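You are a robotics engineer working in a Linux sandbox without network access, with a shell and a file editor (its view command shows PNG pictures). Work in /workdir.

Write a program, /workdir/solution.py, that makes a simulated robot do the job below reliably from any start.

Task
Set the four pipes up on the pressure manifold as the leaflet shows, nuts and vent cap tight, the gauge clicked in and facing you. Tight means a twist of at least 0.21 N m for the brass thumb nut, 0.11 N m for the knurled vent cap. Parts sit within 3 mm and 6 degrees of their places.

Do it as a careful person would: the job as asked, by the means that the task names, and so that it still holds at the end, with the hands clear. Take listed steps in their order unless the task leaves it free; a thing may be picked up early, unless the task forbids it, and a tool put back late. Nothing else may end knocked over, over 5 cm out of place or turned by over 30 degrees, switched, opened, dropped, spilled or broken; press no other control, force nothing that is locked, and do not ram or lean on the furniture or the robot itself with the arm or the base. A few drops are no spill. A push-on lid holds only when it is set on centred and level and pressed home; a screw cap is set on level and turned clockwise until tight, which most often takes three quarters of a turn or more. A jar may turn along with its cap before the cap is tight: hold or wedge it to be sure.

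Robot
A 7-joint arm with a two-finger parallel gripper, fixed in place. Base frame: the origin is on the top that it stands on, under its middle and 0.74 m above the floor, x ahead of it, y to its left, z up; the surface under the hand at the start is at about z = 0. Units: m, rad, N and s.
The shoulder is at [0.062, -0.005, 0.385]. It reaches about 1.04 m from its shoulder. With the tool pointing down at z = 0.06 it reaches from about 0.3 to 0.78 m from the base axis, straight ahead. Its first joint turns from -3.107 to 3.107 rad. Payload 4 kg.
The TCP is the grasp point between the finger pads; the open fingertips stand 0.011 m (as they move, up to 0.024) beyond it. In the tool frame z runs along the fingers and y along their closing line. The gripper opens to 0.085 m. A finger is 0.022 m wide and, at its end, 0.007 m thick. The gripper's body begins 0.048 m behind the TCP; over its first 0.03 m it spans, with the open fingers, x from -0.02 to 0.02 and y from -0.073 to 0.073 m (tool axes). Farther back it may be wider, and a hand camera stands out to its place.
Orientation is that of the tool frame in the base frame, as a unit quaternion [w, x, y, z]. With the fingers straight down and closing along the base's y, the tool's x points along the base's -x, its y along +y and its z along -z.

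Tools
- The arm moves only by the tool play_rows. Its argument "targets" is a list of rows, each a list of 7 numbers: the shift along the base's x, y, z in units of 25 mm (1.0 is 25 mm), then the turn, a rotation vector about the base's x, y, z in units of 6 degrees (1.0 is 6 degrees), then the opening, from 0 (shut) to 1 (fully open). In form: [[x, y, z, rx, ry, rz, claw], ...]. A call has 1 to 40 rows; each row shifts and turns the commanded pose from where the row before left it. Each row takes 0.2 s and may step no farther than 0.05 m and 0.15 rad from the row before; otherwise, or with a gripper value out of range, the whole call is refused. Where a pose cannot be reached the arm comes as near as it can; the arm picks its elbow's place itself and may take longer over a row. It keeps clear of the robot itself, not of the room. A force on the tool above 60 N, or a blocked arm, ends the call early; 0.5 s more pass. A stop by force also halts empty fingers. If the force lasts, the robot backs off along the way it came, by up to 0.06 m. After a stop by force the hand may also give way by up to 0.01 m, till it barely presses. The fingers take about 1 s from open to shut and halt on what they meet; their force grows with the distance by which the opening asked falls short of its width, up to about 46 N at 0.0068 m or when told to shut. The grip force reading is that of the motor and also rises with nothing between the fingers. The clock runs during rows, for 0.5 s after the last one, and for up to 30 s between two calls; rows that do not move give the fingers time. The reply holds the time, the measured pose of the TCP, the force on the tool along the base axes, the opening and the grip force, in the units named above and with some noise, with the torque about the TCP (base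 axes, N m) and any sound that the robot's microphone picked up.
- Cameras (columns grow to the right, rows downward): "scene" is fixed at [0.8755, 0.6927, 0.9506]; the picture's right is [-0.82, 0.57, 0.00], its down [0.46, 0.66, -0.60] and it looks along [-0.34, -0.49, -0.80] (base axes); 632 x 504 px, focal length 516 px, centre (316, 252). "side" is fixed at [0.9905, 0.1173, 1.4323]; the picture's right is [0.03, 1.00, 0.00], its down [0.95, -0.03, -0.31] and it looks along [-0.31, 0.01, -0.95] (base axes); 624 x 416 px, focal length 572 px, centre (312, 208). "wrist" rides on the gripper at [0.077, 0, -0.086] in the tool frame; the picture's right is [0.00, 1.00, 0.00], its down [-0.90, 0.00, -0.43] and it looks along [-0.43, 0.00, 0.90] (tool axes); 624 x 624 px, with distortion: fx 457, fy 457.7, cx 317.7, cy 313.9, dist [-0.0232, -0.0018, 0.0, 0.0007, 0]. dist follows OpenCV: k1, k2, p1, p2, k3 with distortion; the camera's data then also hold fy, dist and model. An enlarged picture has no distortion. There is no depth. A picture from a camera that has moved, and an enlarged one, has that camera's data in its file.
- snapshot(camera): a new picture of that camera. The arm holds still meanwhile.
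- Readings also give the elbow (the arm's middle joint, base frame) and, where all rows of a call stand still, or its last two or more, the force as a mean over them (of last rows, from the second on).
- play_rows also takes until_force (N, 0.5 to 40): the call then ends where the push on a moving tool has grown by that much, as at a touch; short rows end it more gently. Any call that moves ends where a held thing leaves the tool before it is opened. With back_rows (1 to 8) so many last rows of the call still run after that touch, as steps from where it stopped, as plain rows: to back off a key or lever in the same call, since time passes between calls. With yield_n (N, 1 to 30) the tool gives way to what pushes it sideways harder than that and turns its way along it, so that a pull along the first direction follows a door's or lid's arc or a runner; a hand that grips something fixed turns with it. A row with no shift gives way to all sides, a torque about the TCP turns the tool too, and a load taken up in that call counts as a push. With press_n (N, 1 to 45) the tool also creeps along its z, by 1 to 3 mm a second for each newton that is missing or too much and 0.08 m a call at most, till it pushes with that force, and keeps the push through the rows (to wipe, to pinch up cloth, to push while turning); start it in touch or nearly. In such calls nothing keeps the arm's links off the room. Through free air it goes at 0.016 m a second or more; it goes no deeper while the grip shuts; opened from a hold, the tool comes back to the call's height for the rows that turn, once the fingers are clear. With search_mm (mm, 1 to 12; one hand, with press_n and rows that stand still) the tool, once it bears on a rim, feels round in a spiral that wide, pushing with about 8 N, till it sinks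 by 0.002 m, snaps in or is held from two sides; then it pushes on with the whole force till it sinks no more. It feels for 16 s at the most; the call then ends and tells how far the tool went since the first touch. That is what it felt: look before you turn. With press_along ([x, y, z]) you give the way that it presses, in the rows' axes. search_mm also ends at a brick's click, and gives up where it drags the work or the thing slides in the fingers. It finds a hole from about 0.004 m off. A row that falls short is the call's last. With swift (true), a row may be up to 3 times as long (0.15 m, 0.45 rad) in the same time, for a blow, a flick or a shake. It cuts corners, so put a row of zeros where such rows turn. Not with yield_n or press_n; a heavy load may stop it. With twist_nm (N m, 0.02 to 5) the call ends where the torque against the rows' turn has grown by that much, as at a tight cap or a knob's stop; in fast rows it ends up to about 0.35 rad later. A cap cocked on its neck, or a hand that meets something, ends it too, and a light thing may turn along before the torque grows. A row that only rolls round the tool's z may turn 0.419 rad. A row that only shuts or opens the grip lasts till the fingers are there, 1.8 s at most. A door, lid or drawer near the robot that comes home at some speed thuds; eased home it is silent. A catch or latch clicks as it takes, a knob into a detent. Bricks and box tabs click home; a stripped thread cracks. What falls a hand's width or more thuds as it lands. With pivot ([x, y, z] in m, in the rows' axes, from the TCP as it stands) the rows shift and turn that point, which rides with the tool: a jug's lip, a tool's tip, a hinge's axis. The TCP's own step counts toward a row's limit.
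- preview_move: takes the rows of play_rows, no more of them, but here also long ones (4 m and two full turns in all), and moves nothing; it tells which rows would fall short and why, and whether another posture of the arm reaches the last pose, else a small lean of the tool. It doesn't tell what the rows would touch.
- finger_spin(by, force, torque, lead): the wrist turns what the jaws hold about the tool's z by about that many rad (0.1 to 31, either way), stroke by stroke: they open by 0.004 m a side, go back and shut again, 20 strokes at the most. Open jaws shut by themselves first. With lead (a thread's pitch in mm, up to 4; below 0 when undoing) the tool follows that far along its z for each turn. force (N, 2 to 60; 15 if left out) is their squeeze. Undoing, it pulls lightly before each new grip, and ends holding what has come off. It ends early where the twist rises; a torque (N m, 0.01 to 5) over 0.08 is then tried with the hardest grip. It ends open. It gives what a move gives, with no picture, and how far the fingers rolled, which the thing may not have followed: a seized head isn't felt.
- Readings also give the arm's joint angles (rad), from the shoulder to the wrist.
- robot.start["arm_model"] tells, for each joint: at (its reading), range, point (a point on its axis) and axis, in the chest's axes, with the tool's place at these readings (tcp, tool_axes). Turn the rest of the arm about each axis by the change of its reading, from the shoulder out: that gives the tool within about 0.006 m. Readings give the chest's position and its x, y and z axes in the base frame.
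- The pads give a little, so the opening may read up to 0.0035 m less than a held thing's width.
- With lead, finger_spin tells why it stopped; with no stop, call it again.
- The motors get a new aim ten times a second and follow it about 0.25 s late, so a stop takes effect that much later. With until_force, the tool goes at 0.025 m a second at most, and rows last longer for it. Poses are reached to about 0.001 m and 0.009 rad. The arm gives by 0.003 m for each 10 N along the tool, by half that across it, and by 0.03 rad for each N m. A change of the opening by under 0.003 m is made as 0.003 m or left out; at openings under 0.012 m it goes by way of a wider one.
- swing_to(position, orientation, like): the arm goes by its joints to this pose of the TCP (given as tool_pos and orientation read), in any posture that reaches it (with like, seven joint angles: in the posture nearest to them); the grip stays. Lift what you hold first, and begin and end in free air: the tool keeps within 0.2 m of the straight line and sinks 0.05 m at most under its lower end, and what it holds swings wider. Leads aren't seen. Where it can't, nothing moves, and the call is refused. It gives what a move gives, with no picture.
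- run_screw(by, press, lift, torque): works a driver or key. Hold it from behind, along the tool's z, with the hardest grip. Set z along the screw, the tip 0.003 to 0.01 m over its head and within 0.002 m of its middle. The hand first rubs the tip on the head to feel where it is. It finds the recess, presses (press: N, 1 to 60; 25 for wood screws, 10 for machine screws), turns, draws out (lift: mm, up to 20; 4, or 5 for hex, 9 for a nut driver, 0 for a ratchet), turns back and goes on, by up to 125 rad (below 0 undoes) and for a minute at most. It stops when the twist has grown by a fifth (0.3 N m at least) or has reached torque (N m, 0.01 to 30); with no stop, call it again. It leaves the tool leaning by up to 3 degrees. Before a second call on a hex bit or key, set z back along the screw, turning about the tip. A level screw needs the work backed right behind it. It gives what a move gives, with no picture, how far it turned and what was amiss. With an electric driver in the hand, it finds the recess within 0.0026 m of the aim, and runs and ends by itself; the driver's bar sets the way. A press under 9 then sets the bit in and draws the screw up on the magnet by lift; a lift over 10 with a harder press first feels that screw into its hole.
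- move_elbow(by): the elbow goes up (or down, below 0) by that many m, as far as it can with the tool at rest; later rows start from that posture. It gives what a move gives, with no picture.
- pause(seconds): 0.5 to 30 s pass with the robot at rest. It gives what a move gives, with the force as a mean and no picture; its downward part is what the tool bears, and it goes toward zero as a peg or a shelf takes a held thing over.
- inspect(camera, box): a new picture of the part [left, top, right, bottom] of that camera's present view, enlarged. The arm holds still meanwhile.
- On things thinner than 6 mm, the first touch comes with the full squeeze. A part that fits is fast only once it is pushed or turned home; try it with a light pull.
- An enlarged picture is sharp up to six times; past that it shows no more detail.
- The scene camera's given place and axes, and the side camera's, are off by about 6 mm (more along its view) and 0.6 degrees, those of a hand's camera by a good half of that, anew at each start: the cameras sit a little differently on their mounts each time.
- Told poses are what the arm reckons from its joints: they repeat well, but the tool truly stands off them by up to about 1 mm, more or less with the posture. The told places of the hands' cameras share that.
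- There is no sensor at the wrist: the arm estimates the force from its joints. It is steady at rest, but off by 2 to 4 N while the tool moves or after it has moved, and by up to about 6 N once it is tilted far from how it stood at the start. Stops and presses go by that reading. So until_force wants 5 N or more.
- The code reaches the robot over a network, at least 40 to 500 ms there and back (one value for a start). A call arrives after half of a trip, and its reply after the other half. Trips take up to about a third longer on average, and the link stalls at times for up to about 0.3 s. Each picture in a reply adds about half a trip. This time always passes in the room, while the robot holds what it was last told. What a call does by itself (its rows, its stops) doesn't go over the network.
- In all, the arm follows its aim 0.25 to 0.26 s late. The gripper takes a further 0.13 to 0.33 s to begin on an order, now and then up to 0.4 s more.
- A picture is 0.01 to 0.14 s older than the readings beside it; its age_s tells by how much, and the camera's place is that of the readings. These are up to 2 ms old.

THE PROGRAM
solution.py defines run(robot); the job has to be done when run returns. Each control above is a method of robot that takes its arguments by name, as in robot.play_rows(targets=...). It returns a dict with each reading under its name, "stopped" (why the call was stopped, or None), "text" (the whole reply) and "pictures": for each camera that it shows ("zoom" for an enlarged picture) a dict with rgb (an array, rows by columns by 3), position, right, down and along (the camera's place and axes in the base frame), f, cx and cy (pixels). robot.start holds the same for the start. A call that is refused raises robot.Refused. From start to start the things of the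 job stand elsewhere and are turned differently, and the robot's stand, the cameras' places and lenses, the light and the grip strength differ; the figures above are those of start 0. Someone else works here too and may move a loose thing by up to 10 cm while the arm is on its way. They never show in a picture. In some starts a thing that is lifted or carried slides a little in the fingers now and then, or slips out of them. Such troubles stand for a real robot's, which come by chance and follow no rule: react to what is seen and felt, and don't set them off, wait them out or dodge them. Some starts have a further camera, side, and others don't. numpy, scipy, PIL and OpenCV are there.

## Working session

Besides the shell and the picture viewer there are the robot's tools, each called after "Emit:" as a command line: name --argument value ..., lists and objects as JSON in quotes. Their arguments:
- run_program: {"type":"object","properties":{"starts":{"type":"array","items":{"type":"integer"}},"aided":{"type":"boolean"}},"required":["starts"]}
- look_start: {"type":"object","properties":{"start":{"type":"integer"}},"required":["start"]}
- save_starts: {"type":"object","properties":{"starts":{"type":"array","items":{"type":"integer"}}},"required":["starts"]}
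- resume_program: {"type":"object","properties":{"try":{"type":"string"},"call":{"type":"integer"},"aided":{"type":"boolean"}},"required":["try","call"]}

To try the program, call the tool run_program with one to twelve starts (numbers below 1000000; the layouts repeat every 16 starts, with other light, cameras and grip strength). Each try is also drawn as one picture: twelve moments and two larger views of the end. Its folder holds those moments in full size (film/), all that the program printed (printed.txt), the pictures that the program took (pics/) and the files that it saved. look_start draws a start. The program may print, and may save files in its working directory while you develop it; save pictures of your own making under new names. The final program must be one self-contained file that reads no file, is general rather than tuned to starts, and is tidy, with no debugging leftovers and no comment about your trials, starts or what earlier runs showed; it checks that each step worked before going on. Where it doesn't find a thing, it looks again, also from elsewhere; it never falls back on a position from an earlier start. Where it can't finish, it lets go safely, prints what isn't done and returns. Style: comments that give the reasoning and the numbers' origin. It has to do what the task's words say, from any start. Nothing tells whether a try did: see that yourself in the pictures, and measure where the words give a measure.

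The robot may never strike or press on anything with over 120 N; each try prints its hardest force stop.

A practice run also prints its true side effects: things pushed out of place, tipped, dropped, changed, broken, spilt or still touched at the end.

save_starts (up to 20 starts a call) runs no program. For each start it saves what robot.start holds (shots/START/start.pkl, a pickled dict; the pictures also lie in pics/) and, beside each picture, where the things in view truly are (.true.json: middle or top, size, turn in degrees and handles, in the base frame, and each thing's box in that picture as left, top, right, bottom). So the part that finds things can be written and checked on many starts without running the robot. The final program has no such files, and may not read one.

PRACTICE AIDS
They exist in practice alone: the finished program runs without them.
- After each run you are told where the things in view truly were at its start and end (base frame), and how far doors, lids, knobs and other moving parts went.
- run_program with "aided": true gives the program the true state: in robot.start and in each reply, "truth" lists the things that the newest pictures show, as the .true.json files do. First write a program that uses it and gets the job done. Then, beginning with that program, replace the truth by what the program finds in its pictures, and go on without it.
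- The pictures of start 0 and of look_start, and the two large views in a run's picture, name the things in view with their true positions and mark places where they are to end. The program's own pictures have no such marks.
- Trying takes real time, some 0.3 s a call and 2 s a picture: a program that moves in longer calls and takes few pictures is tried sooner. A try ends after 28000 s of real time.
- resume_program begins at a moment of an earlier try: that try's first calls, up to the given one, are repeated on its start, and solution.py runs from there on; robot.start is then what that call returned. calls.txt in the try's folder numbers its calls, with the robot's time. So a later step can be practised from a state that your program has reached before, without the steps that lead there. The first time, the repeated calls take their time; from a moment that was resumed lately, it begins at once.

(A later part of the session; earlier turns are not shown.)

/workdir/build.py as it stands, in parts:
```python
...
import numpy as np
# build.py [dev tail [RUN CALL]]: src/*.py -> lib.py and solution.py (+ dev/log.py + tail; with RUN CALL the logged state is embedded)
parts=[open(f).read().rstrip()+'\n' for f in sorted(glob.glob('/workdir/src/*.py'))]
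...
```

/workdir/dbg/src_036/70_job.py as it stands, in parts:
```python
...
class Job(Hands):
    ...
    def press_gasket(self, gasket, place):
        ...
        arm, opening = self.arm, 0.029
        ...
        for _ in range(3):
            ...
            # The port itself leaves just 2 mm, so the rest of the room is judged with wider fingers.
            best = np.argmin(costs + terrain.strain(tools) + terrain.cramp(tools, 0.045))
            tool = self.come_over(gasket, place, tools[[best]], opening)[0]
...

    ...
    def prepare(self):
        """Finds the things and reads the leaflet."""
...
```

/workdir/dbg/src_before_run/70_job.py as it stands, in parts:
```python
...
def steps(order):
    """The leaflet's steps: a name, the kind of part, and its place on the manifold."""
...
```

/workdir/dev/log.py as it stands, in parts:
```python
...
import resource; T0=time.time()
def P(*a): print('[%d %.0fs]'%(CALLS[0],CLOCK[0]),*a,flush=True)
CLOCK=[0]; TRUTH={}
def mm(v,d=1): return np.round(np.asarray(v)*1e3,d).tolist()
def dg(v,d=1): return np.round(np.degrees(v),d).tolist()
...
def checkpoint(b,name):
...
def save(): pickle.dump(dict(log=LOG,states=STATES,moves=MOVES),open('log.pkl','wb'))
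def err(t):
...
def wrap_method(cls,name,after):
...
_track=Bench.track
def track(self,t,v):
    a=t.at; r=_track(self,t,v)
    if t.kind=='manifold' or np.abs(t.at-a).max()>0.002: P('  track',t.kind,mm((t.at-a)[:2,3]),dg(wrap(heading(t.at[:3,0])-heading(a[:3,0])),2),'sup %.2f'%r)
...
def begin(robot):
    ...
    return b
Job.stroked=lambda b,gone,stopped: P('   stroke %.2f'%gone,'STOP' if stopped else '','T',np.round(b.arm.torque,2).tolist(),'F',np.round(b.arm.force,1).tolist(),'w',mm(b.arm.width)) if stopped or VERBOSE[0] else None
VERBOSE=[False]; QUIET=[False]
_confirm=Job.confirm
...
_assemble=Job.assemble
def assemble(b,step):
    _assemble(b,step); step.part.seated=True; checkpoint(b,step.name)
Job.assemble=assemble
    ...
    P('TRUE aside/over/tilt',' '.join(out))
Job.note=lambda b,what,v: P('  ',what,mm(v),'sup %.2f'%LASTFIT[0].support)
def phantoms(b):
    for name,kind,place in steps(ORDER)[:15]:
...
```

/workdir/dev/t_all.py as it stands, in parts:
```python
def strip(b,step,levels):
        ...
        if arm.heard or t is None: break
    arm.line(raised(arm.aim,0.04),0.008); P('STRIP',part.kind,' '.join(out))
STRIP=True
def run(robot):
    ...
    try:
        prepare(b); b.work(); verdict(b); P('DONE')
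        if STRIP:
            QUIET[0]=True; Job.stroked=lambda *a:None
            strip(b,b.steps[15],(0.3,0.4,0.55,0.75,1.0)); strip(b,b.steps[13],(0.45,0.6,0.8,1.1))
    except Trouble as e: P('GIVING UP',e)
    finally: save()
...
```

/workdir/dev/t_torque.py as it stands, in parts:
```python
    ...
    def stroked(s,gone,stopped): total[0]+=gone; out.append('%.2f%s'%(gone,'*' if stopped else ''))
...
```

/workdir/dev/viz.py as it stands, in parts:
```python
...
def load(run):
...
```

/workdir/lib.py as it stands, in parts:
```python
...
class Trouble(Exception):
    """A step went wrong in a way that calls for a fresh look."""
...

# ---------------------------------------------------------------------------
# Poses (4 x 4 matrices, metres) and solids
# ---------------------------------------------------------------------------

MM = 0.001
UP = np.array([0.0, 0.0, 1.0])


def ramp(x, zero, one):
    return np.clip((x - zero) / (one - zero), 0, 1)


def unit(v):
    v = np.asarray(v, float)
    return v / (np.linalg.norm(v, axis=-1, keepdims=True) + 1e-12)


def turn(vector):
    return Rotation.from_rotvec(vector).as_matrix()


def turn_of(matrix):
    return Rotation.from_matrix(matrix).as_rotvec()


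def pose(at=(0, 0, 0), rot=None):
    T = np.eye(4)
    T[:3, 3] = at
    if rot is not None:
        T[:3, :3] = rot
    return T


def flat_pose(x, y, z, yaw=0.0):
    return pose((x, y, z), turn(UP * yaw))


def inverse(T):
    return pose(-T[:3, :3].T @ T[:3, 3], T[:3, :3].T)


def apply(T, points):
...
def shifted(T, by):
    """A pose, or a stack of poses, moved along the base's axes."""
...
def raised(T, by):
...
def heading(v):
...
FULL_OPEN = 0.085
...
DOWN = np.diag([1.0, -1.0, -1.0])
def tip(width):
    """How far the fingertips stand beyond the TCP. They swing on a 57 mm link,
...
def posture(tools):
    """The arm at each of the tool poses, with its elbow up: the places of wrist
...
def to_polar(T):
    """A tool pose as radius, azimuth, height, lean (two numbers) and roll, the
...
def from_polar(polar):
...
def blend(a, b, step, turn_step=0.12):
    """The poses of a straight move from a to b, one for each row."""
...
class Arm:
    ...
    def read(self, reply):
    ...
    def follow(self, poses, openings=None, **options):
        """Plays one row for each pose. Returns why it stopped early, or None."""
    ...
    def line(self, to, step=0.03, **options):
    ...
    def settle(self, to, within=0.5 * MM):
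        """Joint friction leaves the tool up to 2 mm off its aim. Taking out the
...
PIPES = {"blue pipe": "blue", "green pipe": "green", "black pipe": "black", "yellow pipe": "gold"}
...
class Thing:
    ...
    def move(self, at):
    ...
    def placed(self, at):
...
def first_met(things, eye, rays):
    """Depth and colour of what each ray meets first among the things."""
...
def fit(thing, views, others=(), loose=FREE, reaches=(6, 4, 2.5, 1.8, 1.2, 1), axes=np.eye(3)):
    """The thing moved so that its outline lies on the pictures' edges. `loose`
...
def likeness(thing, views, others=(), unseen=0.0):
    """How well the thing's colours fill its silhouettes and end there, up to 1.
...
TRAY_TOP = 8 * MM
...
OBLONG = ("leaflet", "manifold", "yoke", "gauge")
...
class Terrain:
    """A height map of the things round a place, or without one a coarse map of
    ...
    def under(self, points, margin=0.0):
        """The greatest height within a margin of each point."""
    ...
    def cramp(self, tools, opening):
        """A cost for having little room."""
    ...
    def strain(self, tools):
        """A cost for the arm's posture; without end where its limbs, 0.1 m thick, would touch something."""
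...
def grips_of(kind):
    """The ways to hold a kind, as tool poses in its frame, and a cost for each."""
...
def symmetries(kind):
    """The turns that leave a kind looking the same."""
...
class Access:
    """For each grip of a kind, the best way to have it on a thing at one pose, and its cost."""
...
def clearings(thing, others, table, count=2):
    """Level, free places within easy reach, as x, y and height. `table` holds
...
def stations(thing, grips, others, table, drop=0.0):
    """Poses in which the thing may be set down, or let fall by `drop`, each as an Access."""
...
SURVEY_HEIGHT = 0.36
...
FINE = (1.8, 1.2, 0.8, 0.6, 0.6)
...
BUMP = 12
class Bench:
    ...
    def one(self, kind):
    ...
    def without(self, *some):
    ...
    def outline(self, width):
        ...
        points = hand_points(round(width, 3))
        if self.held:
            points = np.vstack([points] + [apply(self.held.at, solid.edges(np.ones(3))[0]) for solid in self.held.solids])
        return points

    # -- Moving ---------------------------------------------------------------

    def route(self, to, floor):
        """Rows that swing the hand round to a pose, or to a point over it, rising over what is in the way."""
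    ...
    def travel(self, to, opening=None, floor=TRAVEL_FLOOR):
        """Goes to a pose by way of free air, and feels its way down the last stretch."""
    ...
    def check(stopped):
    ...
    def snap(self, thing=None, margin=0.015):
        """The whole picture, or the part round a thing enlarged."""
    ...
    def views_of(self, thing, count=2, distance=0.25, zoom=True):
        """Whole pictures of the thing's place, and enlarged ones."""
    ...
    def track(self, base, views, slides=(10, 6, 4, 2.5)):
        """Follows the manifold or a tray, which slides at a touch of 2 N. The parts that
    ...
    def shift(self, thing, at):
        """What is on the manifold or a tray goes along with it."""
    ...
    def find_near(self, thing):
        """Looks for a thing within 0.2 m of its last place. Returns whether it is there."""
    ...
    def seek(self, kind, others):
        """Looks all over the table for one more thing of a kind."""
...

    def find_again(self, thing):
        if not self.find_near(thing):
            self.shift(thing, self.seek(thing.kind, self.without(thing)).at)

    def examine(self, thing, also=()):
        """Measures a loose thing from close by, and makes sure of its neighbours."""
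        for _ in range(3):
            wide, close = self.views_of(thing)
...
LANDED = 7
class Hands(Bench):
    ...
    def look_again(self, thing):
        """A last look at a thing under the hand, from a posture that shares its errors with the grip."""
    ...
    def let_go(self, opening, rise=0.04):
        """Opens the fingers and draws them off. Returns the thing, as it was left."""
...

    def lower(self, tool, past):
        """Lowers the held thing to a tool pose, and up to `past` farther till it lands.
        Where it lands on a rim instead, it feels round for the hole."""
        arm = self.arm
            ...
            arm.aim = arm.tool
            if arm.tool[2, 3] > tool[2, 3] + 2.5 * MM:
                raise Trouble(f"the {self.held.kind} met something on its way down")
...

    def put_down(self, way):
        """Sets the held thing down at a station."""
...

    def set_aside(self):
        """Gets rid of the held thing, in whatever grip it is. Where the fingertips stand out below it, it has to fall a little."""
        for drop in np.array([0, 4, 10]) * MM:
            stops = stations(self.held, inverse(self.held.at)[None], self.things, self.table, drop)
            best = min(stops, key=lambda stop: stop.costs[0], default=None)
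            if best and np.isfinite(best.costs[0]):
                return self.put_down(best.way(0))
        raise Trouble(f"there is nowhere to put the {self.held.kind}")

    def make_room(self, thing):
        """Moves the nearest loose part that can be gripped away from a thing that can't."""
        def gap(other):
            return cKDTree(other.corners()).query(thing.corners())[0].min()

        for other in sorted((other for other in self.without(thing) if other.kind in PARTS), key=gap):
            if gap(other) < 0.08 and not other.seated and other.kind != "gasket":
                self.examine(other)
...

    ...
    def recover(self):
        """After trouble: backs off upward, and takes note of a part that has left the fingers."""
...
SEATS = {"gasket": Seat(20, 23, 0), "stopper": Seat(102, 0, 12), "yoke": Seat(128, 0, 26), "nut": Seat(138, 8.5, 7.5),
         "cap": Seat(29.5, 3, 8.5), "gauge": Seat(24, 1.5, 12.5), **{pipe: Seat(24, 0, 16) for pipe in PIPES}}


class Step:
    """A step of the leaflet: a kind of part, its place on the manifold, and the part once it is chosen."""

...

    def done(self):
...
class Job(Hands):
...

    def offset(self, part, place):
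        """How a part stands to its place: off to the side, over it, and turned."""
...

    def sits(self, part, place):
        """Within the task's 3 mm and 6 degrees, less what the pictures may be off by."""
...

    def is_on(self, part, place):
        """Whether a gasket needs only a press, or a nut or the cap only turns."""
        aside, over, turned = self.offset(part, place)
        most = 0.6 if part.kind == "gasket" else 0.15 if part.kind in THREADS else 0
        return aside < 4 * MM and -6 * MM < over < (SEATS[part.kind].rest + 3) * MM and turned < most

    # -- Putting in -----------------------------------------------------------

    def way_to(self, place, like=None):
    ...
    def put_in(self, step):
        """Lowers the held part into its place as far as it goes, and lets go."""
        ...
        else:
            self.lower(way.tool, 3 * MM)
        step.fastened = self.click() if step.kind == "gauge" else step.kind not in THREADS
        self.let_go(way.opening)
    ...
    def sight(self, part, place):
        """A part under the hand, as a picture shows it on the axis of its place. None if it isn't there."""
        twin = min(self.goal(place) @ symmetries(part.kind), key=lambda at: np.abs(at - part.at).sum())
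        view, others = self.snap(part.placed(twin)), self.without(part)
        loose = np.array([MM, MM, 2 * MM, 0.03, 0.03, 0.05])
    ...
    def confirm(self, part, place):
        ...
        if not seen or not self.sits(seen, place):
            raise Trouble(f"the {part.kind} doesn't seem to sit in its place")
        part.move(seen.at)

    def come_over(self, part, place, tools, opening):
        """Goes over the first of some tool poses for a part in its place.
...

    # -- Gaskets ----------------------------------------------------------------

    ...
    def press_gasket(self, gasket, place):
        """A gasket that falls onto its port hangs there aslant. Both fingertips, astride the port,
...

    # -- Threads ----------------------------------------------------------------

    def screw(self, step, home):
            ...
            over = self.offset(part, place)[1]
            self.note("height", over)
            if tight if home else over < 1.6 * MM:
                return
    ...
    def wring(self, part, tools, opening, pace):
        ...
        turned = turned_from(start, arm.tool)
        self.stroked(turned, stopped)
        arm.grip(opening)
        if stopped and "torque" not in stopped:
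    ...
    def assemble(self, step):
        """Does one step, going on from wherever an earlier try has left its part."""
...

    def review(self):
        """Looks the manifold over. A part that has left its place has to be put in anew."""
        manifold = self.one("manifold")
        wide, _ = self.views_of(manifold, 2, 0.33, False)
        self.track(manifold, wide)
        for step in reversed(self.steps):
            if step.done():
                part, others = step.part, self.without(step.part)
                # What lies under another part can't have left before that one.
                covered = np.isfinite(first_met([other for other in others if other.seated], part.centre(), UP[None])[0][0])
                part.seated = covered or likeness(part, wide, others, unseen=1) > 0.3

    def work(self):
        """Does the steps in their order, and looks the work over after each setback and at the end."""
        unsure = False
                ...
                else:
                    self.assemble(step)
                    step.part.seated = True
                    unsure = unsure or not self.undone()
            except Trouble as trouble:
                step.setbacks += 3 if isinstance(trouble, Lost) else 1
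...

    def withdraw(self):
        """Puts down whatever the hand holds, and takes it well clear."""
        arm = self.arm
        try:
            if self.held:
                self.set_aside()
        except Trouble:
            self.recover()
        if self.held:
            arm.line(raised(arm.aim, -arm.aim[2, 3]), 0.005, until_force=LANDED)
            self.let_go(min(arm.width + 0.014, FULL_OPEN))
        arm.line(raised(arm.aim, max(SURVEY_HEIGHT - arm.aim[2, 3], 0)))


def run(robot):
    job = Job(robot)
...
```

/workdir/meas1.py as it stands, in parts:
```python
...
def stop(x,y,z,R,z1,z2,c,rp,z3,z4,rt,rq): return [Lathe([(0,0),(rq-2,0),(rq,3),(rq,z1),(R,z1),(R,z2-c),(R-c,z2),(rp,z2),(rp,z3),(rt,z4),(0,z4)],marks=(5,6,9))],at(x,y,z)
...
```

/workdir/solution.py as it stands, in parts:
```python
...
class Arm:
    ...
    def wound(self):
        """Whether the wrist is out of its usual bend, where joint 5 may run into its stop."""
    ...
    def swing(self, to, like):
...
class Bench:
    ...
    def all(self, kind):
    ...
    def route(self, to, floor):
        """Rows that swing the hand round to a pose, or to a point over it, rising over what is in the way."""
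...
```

```bash
cd /workdir; python - <<'E'
def sub(p,a,b,n=1):
    s=open(p).read()
    assert s.count(a)>=1,(p,a)
    open(p,'w').write(s.replace(a,b) if n==0 else s.replace(a,b,n))
def between(p,a,b,new):
    s=open(p).read(); i=s.index(a); j=s.index(b,i)
    open(p,'w').write(s[:i]+new+s[j:])

open('src/65_gasket.py','w').write('''# ---------------------------------------------------------------------------
# Pushing a gasket with one pad
# ---------------------------------------------------------------------------

# A gasket lies on a ledge, 12 mm over the tray, round a boss that fills its
# bore. One pad presses 1.5 mm into its rim, lifts that side over the boss and
# pushes it off. These are the pad's places: ahead of the rim, and its tip's
# height over the gasket's underside (mm).
FLICK = ((-2, -6.5), (1.5, -6.5), (6, 5), (36, 5))
# Likewise for lifting the low side of one that hangs steeply on its port, till it is level over it.
RIGHTING = ((-3, -18), (1.5, -18), (0.5, -1), (-4, -1))

Push = collections.namedtuple("Push", "cost tools opening landing")


def on_peg(gasket):
    return gasket.centre()[2] > 0.018 and np.hypot(*gasket.at[:2, 2]) < 0.2


def pushes(frame, path, landing, cost, terrain, openings):
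    """Each way to take a pad along a path. The frame lies under the gasket's middle, with x ahead."""
    # The hand may lean along the pad's face, where the arm's reach calls for it.
    for side, lean, opening in itertools.product((-1, 1), (0, 0.12, -0.12, 0.24, -0.24), openings):
        rot = turn((lean, 0, 0)) @ turn(UP * side * np.pi / 2) @ DOWN
        tools = np.array([frame @ pose(np.array([x - 18.5, 0, z]) * MM + (opening / 2, 0, 0) - rot[:, 2] * tip(opening), rot)
                          for x, z in path])
        swept = np.array([tools[0], tools[2], *blend(tools[2], tools[3], 0.011)])
        total = (cost + 3 * abs(lean) + (terrain.strain(swept) + 0.3 * posture(raised(swept, 0.13))[2]).max()
                 + terrain.cramp(raised(swept, 1.5 * MM), opening).max())
        if np.isfinite(total):
            yield Push(total, tools, opening, landing)


def flicks(gasket, others):
    """Ways to push the gasket off its peg, the best first."""
    terrain, found = Terrain(others, gasket.centre()), []
    foot, (grips, costs) = gasket.centre() - UP * 1.5 * MM, grips_of("gasket")
    for yaw in np.radians(np.arange(0, 360, 15)):
        frame = pose(foot, turn(UP * yaw))
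        # It lands with its front on the tray and its back on the ledge.
        landing = frame @ pose((0.031, 0, -0.006), turn((0, 0.35, 0)))
        spots = apply(frame, [(0.033 + r * np.cos(a), r * np.sin(a), 0) for r in (0, 0.011, 0.022) for a in np.linspace(-2, 2, 13)])
        if terrain.under(spots, 2 * MM).max() < 0.012:
            cost = (Access("gasket", grips, landing, terrain).costs + costs).min() + 0.5 * np.ptp(terrain.under(spots)) / TRAY_TOP
            found += pushes(frame, FLICK, landing, cost, terrain, [0.052])
    return sorted(found, key=lambda push: push.cost)


def rightings(gasket, over_port, others):
    """Ways to level a gasket that hangs steeply on its port, the best first."""
    terrain, uphill, found = Terrain(others, gasket.centre()), heading(-gasket.at[:3, 2] * gasket.at[2, 2]), []
    for aside in np.radians(np.arange(-45, 46, 15)):
        frame = pose(over_port[:3, 3], turn(UP * (uphill + aside)))
        found += pushes(frame, RIGHTING, gasket.at, 2 * aside ** 2, terrain, (0.041, 0.05))
    return sorted(found, key=lambda push: push.cost)
''')

between('src/70_job.py','    # -- Gaskets ---','    # -- Threads ---','''    def press(self, part, place, top, opening, force, preference):
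        """Presses on a part with both fingertips, down to the height of its top when it is in place.
        Of the headings in YAWS for their closing line, those with a low `preference` are preferred. Returns the one taken."""
        arm, goal = self.arm, self.goal(place)
        terrain = Terrain(self.without(part), goal[:3, 3])
        tools = np.array([pose(goal[:3, 3] + UP * (top + tip(opening)), turn(UP * (yaw + np.pi / 2)) @ DOWN) for yaw in YAWS])
        # A port leaves the fingers just 2 mm, so the rest of the room is judged with wider ones.
        best = np.argmin(preference + terrain.strain(tools) + terrain.cramp(tools, opening + 0.016))
        tool = self.come_over(part, place, tools[[best]], opening)[0]
        arm.line(raised(tool, 0.021))
        arm.settle(raised(tool, 0.021))
        arm.line(raised(tool, -0.3 * MM * force), 0.002, until_force=force)
        arm.line(raised(tool, 0.05), 0.008)
        return YAWS[best]

    # -- Gaskets ----------------------------------------------------------------

    def push(self, gasket, push):
        """Takes one pad along a path that was planned for the gasket's known place."""
        arm, centre = self.arm, gasket.centre()
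        self.travel(raised(push.tools[0], 0.035), push.opening)
        arm.settle(raised(push.tools[0], 0.035), MM)
        self.look_again(gasket)
        start, pressed, lifted, end = shifted(push.tools, gasket.centre() - centre)
        self.check(arm.line(start, 0.004, until_force=BUMP))
        arm.settle(start, 0.4 * MM)
        gasket.move(push.landing)
        self.check(arm.follow(blend(start, pressed, MM) + blend(pressed, lifted, MM) + blend(lifted, end, 0.003)))
        arm.line(raised(end, 0.03))

    def flick(self, gasket):
        """Pushes a gasket off its peg."""
        for attempt in range(4):
            ways = flicks(gasket, self.without(gasket))
            if not ways:
                raise Trouble("there is no room at the gasket's peg")
            self.push(gasket, ways[min(attempt, len(ways) - 1)])
            self.examine(gasket)
            if not on_peg(gasket):
                return
        raise Trouble("the gasket stays on its peg")

    def hanging(self, gasket, place):
        """Measures a gasket that is round its port, from the hand over it."""
        goal, others = self.goal(place), self.without(gasket)
        view = self.snap(gasket.placed(raised(goal, 0.01)))
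        guesses = [gasket.placed(goal @ pose(UP * z * MM, turn(UP * yaw) @ turn((tilt, 0, 0))))
                   for z, tilt in ((0, 0), (6, 0), (13, 0.25), (15, 0.55), (21, 0)) for yaw in YAWS[::4 if tilt else len(YAWS)]]
        guesses.sort(key=lambda guess: -likeness(guess, [view], others))
        loose = np.array([MM, MM, 5 * MM, 0.3, 0.3, 0.3])
        seen = max((fit(guess, [view], others, loose, (3,) + FINE) for guess in guesses[:4]), key=lambda seen: seen.support)
        gasket.move(seen.at)
        if seen.support < 0.55 or not self.is_on(gasket, place):
            raise Trouble("the gasket isn't round its port")

    def seat_gasket(self, gasket, place):
        """A gasket that falls onto its port mostly hangs there aslant. The fingertips, astride the
        port, take it down, best if one meets its high side first. Where it jams, they try crosswise.
        Past 27 degrees its high side lies over the port, and a press would tip it off."""
        tried = np.zeros(len(YAWS))
        for _ in range(6):
            self.hanging(gasket, place)
            if self.sits(gasket, place):
                return
            steep = self.offset(gasket, place)[2] > np.radians(27)
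            ways = steep and rightings(gasket, raised(self.goal(place), 0.021), self.without(gasket))
            if ways:
                self.push(gasket, ways[0])
            else:
                yaw = self.press(gasket, place, 3.5 * MM, 0.029, BUMP, tried + np.sin(YAWS - heading(gasket.at[:3, 2])) ** 2)
                tried += 1.5 * np.cos(YAWS - yaw) ** 2

''')
sub('src/70_job.py','''class Step:''','''YAWS = np.radians(np.arange(0, 360, 10))


class Step:''')
sub('src/70_job.py','''for pipe in PIPES}}


YAWS''','''for pipe in PIPES}}
YAWS''')
between('src/70_job.py','    def is_on(','    # -- Putting in','''    def is_on(self, part, place):
        """Whether a gasket or a stopper needs only a press, or a nut or the cap only turns."""
        aside, over, turned = self.offset(part, place)
        most = {"gasket": 0.75, "stopper": 0.15, "nut": 0.15, "cap": 0.15}.get(part.kind, 0)
        highest = 11 if part.kind == "stopper" else SEATS[part.kind].rest + 3
        return aside < 4.5 * MM and -6 * MM < over < highest * MM and turned < most

''')
sub('src/70_job.py','''            self.lower(way.tool, 3 * MM)
''','''            # A stopper that has entered its pipe may stick. Drawn out again, it would take the pipe along.
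            self.lower(way.tool, 3 * MM, 9.5 * MM if step.kind == "stopper" else 2.5 * MM)
        if step.kind == "stopper":
            self.arm.line(raised(way.tool, -0.008), 0.002, until_force=18)
''')
sub('src/60_hands.py','''    def lower(self, tool, past):
        """Lowers the held thing to a tool pose, and up to `past` farther till it lands.
        Where it lands on a rim instead, it feels round for the hole."""''','''    def lower(self, tool, past, short=2.5 * MM):
        """Lowers the held thing till it lands, which may be `past` a tool pose or `short` of it.
        Where it lands on a rim instead, it feels round for the hole."""''')
sub('src/60_hands.py','''if arm.tool[2, 3] > tool[2, 3] + 2.5 * MM:''','''if arm.tool[2, 3] > tool[2, 3] + short:''')
sub('src/70_job.py','''        if self.held:
            self.put_in(step)
        if kind == "gasket":
            self.press_gasket(part, place)
''','''        if self.held:
            self.put_in(step)
        elif kind == "stopper":
            self.press(part, place, 26 * MM, 0.014, 35, 0)
        if kind == "gasket":
            return self.seat_gasket(part, place)
''')
sub('src/70_job.py','''            self.note("height", over)
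''','')
sub('src/70_job.py','''        self.stroked(turned, stopped)
''','')
between('src/70_job.py','    def review(self):','    def work(self):','''    def review(self):
        """Looks the manifold over. A part that has left its place has to be put in anew."""
        manifold = self.one("manifold")
        wide, _ = self.views_of(manifold, 2, 0.33, False)
        if self.track(manifold, wide, (30, 20, 12, 8, 4, 2.5)) < 0.25:
            return self.find_again(manifold)
        for step in reversed(self.steps):
            # A gasket can't leave its port, nor another part before what lies over it.
            if step.done() and step.kind != "gasket":
                part, others = step.part, self.without(step.part)
                covered = np.isfinite(first_met([other for other in others if other.seated], part.centre(), UP[None])[0][0])
                part.seated = covered or likeness(part, wide, others, unseen=1) > 0.15

''')
sub('src/70_job.py','''                    self.assemble(step)
                    step.part.seated = True
''','''                    self.assemble(step)
                    step.part.move(self.nearest(step.part, step.place))
                    step.part.seated = True
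''')
between('src/70_job.py','    def offset(self, part, place):','    def sits(','''    def nearest(self, part, place):
        """Of the poses in which a part fills its place, the one most like its own."""
        return min(self.goal(place) @ symmetries(part.kind), key=lambda at: np.square(at - part.at)[:3, :3].sum())

    def offset(self, part, place):
        """How a part stands to its place: off to the side, over it, and turned."""
        twin = self.nearest(part, place)
        way, spin = part.centre() - apply(twin, part.middle), turn_of(twin[:3, :3].T @ part.at[:3, :3])
        return np.hypot(*way[:2]), way[2], np.linalg.norm(spin if part.kind in OBLONG else spin[:2])

''')
sub('src/70_job.py','''        twin = min(self.goal(place) @ symmetries(part.kind), key=lambda at: np.abs(at - part.at).sum())
''','''        twin = self.nearest(part, place)
''')
sub('src/70_job.py','''            raise Trouble(f"the {part.kind} doesn't seem to sit in its place")
        part.move(seen.at)
''','''            raise Trouble(f"the {part.kind} doesn't seem to sit in its place")
''')
between('src/70_job.py','    def withdraw(self):','def run(robot):','''    def withdraw(self):
        """Puts down whatever the hand holds, and takes it well clear."""
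        for _ in range(3):
            try:
                if self.held:
                    self.set_aside()
            except Trouble:
                self.recover()
        self.arm.line(raised(self.arm.aim, max(SURVEY_HEIGHT - self.arm.aim[2, 3], 0)))


''')
between('src/60_hands.py','    def set_aside(self):','    def make_room(','''    def set_aside(self):
        """Gets rid of the held thing, in whatever grip it is. Where the fingertips stand out below it, it has to fall a little."""
        for drop in np.array([0, 4, 10]) * MM:
            stops = stations(self.held, inverse(self.held.at)[None], self.things, self.table, drop)
            best = min(stops, key=lambda stop: stop.costs[0], default=None)
            if best and np.isfinite(best.costs[0]):
                return self.put_down(best.way(0))
        # In this grip it can't stand, so it is laid down just as the upright hand holds it.
        for x, y, floor in clearings(self.held, self.things, self.table, 1):
            tool = from_polar([*to_polar(flat_pose(x, y, 0))[:2], 0.2, 0, 0, 0])
            self.travel(tool)
            self.arm.line(raised(tool, floor - 0.2), 0.005, until_force=LANDED)
            return self.let_go(min(self.arm.width + 0.014, FULL_OPEN))
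        raise Trouble(f"there is nowhere to put the {self.held.kind}")

''')
sub('src/50_bench.py','''    def find_again(self, thing):
        if not self.find_near(thing):
            self.shift(thing, self.seek(thing.kind, self.without(thing)).at)
''','''    def find_again(self, thing):
        """The sweeps reach past the table's edges, so they aren't made with a part in the hand."""
        if not self.find_near(thing):
            if self.held:
                raise Trouble(f"the {thing.kind} isn't where it was")
            self.shift(thing, self.seek(thing.kind, self.without(thing)).at)
''')
E
python build.py; python -m pyflakes lib.py 2>/dev/null | head; sed -n '/def align/,/def put_in/p' src/70_job.py
```

```text
    def align(self, place):
        """Brings the held part just over its place. Returns the Way in which to let go of it."""
        arm, manifold, entry = self.arm, self.one("manifold"), SEATS[self.held.kind].entry * MM
        way = self.way_to(place)
        for _ in range(4):
            self.hover(way.at, entry + 0.013)
            if self.track(manifold, [self.snap()]) < 0.3:
                self.find_again(manifold)
            way = self.way_to(place, way)
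            if np.linalg.norm(raised(way.tool, entry + 0.013) - arm.aim) < 0.1:
                arm.line(raised(way.tool, entry + 4 * MM))
                arm.settle(raised(way.tool, entry + 4 * MM), 0.4 * MM)
                return way
        raise Trouble(f"the {self.held.kind} won't line up with its place")

    def put_in(self, step):
```

```bash
cd /workdir; python - <<'E'
def sub(p,a,b,n=1):
    s=open(p).read()
    assert s.count(a)>=1,(p,a)
    open(p,'w').write(s.replace(a,b) if n==0 else s.replace(a,b,n))
sub('src/70_job.py','''    def press(self, part, place, top, opening, force, preference):
        """Presses on a part with both fingertips, down to the height of its top when it is in place.
        Of the headings in YAWS for their closing line, those with a low `preference` are preferred. Returns the one taken."""
        arm, goal = self.arm, self.goal(place)
''','''    def press(self, part, place, costs=0):
        """Presses a part down with both fingertips. `costs` are for the headings
        in YAWS of their closing line. Returns the heading that it took."""
        arm, goal = self.arm, self.goal(place)
        top, past, opening, force = PRESSES[part.kind]
''')
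sub('src/70_job.py','np.argmin(preference + terrain','np.argmin(costs + terrain')
sub('src/70_job.py','''        arm.line(raised(tool, -0.3 * MM * force), 0.002, until_force=force)
        arm.line(raised(tool, 0.05), 0.008)
''','''        arm.line(raised(tool, -past), 0.002, until_force=force)
        # A gasket that clings to the fingertips for a moment ends the move early.
        if arm.line(raised(tool, 0.05), 0.008):
            arm.line(raised(tool, 0.05), 0.008)
''')
sub('src/70_job.py','''self.press(gasket, place, 3.5 * MM, 0.029, BUMP, tried''','''self.press(gasket, place, tried''')
sub('src/70_job.py','''self.press(part, place, 26 * MM, 0.014, 35, 0)''','''self.press(part, place)''')
sub('src/70_job.py','''                tried += 1.5 * np.cos(YAWS - yaw) ** 2
''','''                tried += 1.5 * np.cos(YAWS - yaw) ** 2
        raise Trouble("the gasket won't go down")
''')
sub('src/70_job.py','''YAWS = np''','''# For a press from above: the height of the part's top, how far past that the fingertips
# aim (the arm gives 0.3 mm for each newton), their opening, and the force that ends it.
PRESSES = {"gasket": (3.5 * MM, MM, 0.029, BUMP), "stopper": (26 * MM, 12 * MM, 0.014, 35)}
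YAWS = np''')

p='dev/log.py'
sub(p,'''def P(*a): print('[%d %.0fs]'%(CALLS[0],CLOCK[0]),*a,flush=True)''','''DEV=open('dev.txt','w'); _print=print
def P(*a): _print('[%d %.0fs]'%(CALLS[0],CLOCK[0]),*a,file=DEV,flush=True)
def print(*a): P('>>',*a); _print('[%d]'%CALLS[0],' '.join(map(str,a))[:130])''')
sub(p,'''def track(self,t,v):
    a=t.at; r=_track(self,t,v)''','''def track(self,t,v,*k):
    a=t.at; r=_track(self,t,v,*k)''')
s=open(p).read()
i=s.index('Job.stroked='); j=s.index('VERBOSE=')
s=s[:i]+'''def _wrung(b,t,part,*a):
    m=[m for m in MOVES if 'twist_nm' in m[7]][-1]
    if t is not None or VERBOSE[0]: P('   stroke',t and round(t,2),'T',np.round(m[5],2).tolist(),'F',np.round(m[4],1).tolist(),'w',mm(m[3]),'z',mm(m[2][2,3]))
wrap_method(Job,'wring',_wrung)
def _sighted(b,s,part,place):
    if part.kind in THREADS: P('  sight',part.kind,s and (mm(b.offset(s,place)[:2]),'sup %.2f'%s.support,err(s)))
wrap_method(Job,'sight',_sighted)
wrap_method(Job,'hanging',lambda b,r,g,place:P('  hanging',mm(b.offset(g,place)[:2]),'tilt',dg(b.offset(g,place)[2]),err(g)))
wrap_method(Bench,'unwind',lambda b,r:P('  UNWOUND',np.round(b.arm.joints,2).tolist()))
wrap_method(Job,'push',lambda b,r,g,p:P('  pushed, opening',mm(p.opening)))
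'''+s[j:]
s=s.replace('''Job.note=lambda b,what,v: P('  ',what,mm(v),'sup %.2f'%LASTFIT[0].support)\n''','')
s=s.replace('''    _assemble(b,step); step.part.seated=True; checkpoint(b,step.name)''','''    _assemble(b,step); step.part.move(b.nearest(step.part,step.place)); step.part.seated=True; checkpoint(b,step.name); save()''')
open(p,'w').write(s)
sub('dev/t_all.py','QUIET[0]=True; Job.stroked=lambda *a:None','QUIET[0]=True')
sub('dev/t_all.py',"P('STRIP'","print('STRIP'")
sub('dev/t_all.py',"P('DONE')","print('DONE')")
sub('dev/t_all.py',"P('GIVING UP',e)","print('GIVING UP',e)")
E
cat > dev/t_right.py <<'E'
def run(robot):
    b=begin(robot)
    try:
        prepare(b); step=b.steps[0]; step.part=min(b.all('gasket'),key=lambda g:b.offset(g,step.place)[0])
        b.assemble(step); print('DONE')
        # provoke a wrist flip
        arm=b.arm
        for pol in ([0.38,0,0.3,0.0,-0.75,0],[0.38,0,0.3,-0.7,-0.3,0],[0.45,0,0.3,0,0,0]):
            arm.follow(b.route(from_polar(pol),0.2)); P(np.round(arm.joints,2).tolist())
        if not arm.wound():
            q=np.array(arm.joints); arm.line(raised(arm.aim,0.1)); 
            try:
                arm.swing(from_polar([0.63,0,0.44,0,-0.7,0]),[0,0.35,0,1.6,3.0,-0.5,3.0]); P('forced',np.round(arm.joints,2).tolist())
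                arm.follow(b.route(from_polar([0.5,0,0.3,0,0.2,0]),0.2)); P(np.round(arm.joints,2).tolist())
            except Trouble as e: P(e)
        b.travel(from_polar([0.5,-0.8,0.3,0,0,1.0])); P('end',np.round(arm.joints,2).tolist())
    except Trouble as e: print('GIVING UP',e)
    finally: save()
E
python - <<'E'
import pickle
D=pickle.load(open('/workdir/runs/036_start4/log.pkl','rb'))
l=[l for l in D['log'] if l['call']==301][0]; D['states'][297]=l['state']
import numpy as np
m=[m for m in D['moves'] if m[0]==297][0]; print(m[1],m[2][:3,3],m[3]); 
D['states'][297]['aim']=m[2]; D['states'][297]['opening']=0.085
pickle.dump(D,open('/workdir/runs/036_start4/log.pkl','wb'))
E
sed -n '296,299p' runs/036_start4/calls.txt | cut -c1-120; python build.py dev/t_right.py 036_start4 297; python -c "
import ast;ast.parse(open('/workdir/solution.py').read())"
```

```text
inspect [0.5205 0.0882 0.1591] 0.0851
296 382.2 s inspect
297 382.3 s inspect
298 383.2 s preview_move
299 385.4 s play_rows
```

Emit:
resume_program --try "036_start4" --call 297 --aided true

```text
start 4: the program ran to its end; ended at 482 s after 50 calls; force stops 0; side effects: none; picture: runs/037_start4/film.png
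truly, at the start (base frame, m): pressure manifold middle [0.525, 0.227, 0.077], turned 87.0 degrees; flat gasket middle [0.605, -0.035, 0.022], turned 90.0 degrees; blue test pipe middle [0.358, -0.212, 0.053], turned 87.0 degrees; brass stopper middle [0.653, 0.18, 0.02], turned -59.0 degrees; flat gasket middle [0.535, -0.035, 0.022], turned 90.0 degrees; green test pipe middle [0.57, 0.042, 0.045], turned 158.0 degrees; brass stopper middle [0.516, -0.095, 0.028], turned -117.0 degrees; flat gasket middle [0.465, -0.035, 0.022], turned 90.0 degrees; black test pipe middle [0.56, -0.288, 0.045], turned -92.0 degrees; brass stopper middle [0.453, -0.158, 0.028], turned 109.0 degrees; flat gasket middle [0.395, -0.035, 0.022], turned 90.0 degrees; yellow test pipe middle [0.304, -0.23, 0.045], turned -174.0 degrees; brass stopper middle [0.41, -0.274, 0.016], turned -26.0 degrees; clamp yoke middle [0.5, 0.445, 0.025], turned 180.0 degrees; brass thumb nut middle [0.335, 0.534, 0.008], turned -131.0 degrees; brass thumb nut middle [0.54, 0.497, 0.016], turned -72.0 degrees
truly, at the end (base frame, m): pressure manifold middle [0.525, 0.227, 0.077], turned 87.0 degrees; flat gasket middle [0.498, 0.153, 0.023], turned 63.0 degrees; blue test pipe middle [0.358, -0.213, 0.053], turned 87.0 degrees; brass stopper middle [0.653, 0.18, 0.02], turned -59.0 degrees; flat gasket middle [0.535, -0.036, 0.022], turned 90.0 degrees; green test pipe middle [0.57, 0.042, 0.045], turned 158.0 degrees; brass stopper middle [0.516, -0.096, 0.028], turned -117.0 degrees; flat gasket middle [0.465, -0.036, 0.022], turned 90.0 degrees; black test pipe middle [0.56, -0.288, 0.045], turned -92.0 degrees; brass stopper middle [0.452, -0.159, 0.028], turned 109.0 degrees; flat gasket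 middle [0.395, -0.036, 0.022], turned 90.0 degrees; yellow test pipe middle [0.304, -0.23, 0.045], turned -174.0 degrees; brass stopper middle [0.41, -0.274, 0.016], turned -26.0 degrees; clamp yoke middle [0.5, 0.445, 0.025], turned 180.0 degrees; brass thumb nut middle [0.335, 0.534, 0.008], turned -131.0 degrees; brass thumb nut middle [0.54, 0.497, 0.016], turned -72.0 degrees
[340] DONE
```

```bash
cd /workdir; cat runs/037_start4/dev.txt | cut -c1-260 | tail -60; wc -l src/*.py
```

```text
[300 0s]   TRUTH new place pressure manifold [525.0, 227.0, 77.0] tilt 0
[300 0s]   TRUTH new place flat gasket [496.0, 151.0, 36.0] tilt 33
[300 0s]   TRUTH new place blue test pipe [358.0, -213.0, 53.0] tilt 1
[300 0s]   TRUTH new place brass stopper [653.0, 180.0, 20.0] tilt 0
[300 0s]   TRUTH new place flat gasket [535.0, -36.0, 22.0] tilt 0
[300 0s]   TRUTH new place green test pipe [570.0, 42.0, 45.0] tilt 0
[300 0s]   TRUTH new place brass stopper [516.0, -96.0, 28.0] tilt 0
[300 0s]   TRUTH new place flat gasket [465.0, -36.0, 22.0] tilt 0
[300 0s]   TRUTH new place black test pipe [560.0, -288.0, 45.0] tilt 0
[300 0s]   TRUTH new place brass stopper [452.0, -159.0, 28.0] tilt 1
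[300 0s]   TRUTH new place flat gasket [395.0, -36.0, 22.0] tilt 0
[300 0s]   TRUTH new place yellow test pipe [304.0, -230.0, 45.0] tilt 0
[300 0s]   TRUTH new place brass stopper [410.0, -274.0, 16.0] tilt 139
[300 0s]   TRUTH new place clamp yoke [500.0, 445.0, 25.0] tilt 0
[300 0s]   TRUTH new place brass thumb nut [335.0, 534.0, 8.0] tilt 0
[300 0s]   TRUTH new place brass thumb nut [540.0, 497.0, 16.0] tilt 0
[308 394s]   track manifold [0.2, 0.3] 0.03 sup 0.50
[308 394s] examined gasket [497.2, 151.3, 37.1] tilt 33.0 err [1.2, 0.3, 1.1] tilt 33
[309 394s]   hanging [2.1, 15.3] tilt 33.0 err [1.2, 0.8, 1.9] tilt 33
[318 418s]   pushed, opening 50.0
[319 418s]   hanging [1.5, 14.4] tilt 21.3 err [0.6, 0.3, 1.0] tilt 21
[324 427s]   track manifold [-0.7, -0.2] -0.01 sup 0.53
[328 433s]   STOP row 12: force F [2.1, 3.3, 2.1]
[329 434s]   STOP row 3: the held thing left the tool F [0.2, 1.2, -1.2]
[331 436s]   hanging [0.2, 13.2] tilt 13.5 err [-0.2, -0.0, 1.8] tilt 13
[335 446s]   track manifold [0.4, 0.1] 0.03 sup 0.48
[340 452s]   hanging [0.9, 1.5] tilt 0.5 err [1.2, 0.1, 1.1] tilt 0
[340 452s] == gasket on port 1 (real 429 cpu 4 rss 179)
[340 452s] >> DONE
[341 457s] [-0.27, 0.16, -0.33, 2.53, -0.23, -0.21, 0.28]
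[342 462s] [-0.08, 0.7, -0.95, 1.97, -2.02, -1.5, 1.75]
[343 466s] [-0.63, 0.9, -1.25, 1.55, -2.35, -1.39, 2.5]
[345 477s]   UNWOUND [0.01, 0.32, 0.02, 1.6, -0.03, 0.52, 0.03]
[347 482s] end [-0.78, 0.54, 0.02, 1.48, -0.01, 1.12, 1.01]
    19 src/00_head.py
   173 src/10_geom.py
   202 src/20_arm.py
   152 src/25_parts.py
    76 src/30_view.py
   150 src/35_fit.py
   190 src/40_search.py
    74 src/45_room.py
   104 src/47_grips.py
    72 src/48_plans.py
   321 src/50_bench.py
   175 src/60_hands.py
    55 src/65_gasket.py
    28 src/67_thread.py
   415 src/70_job.py
  2206 total
```

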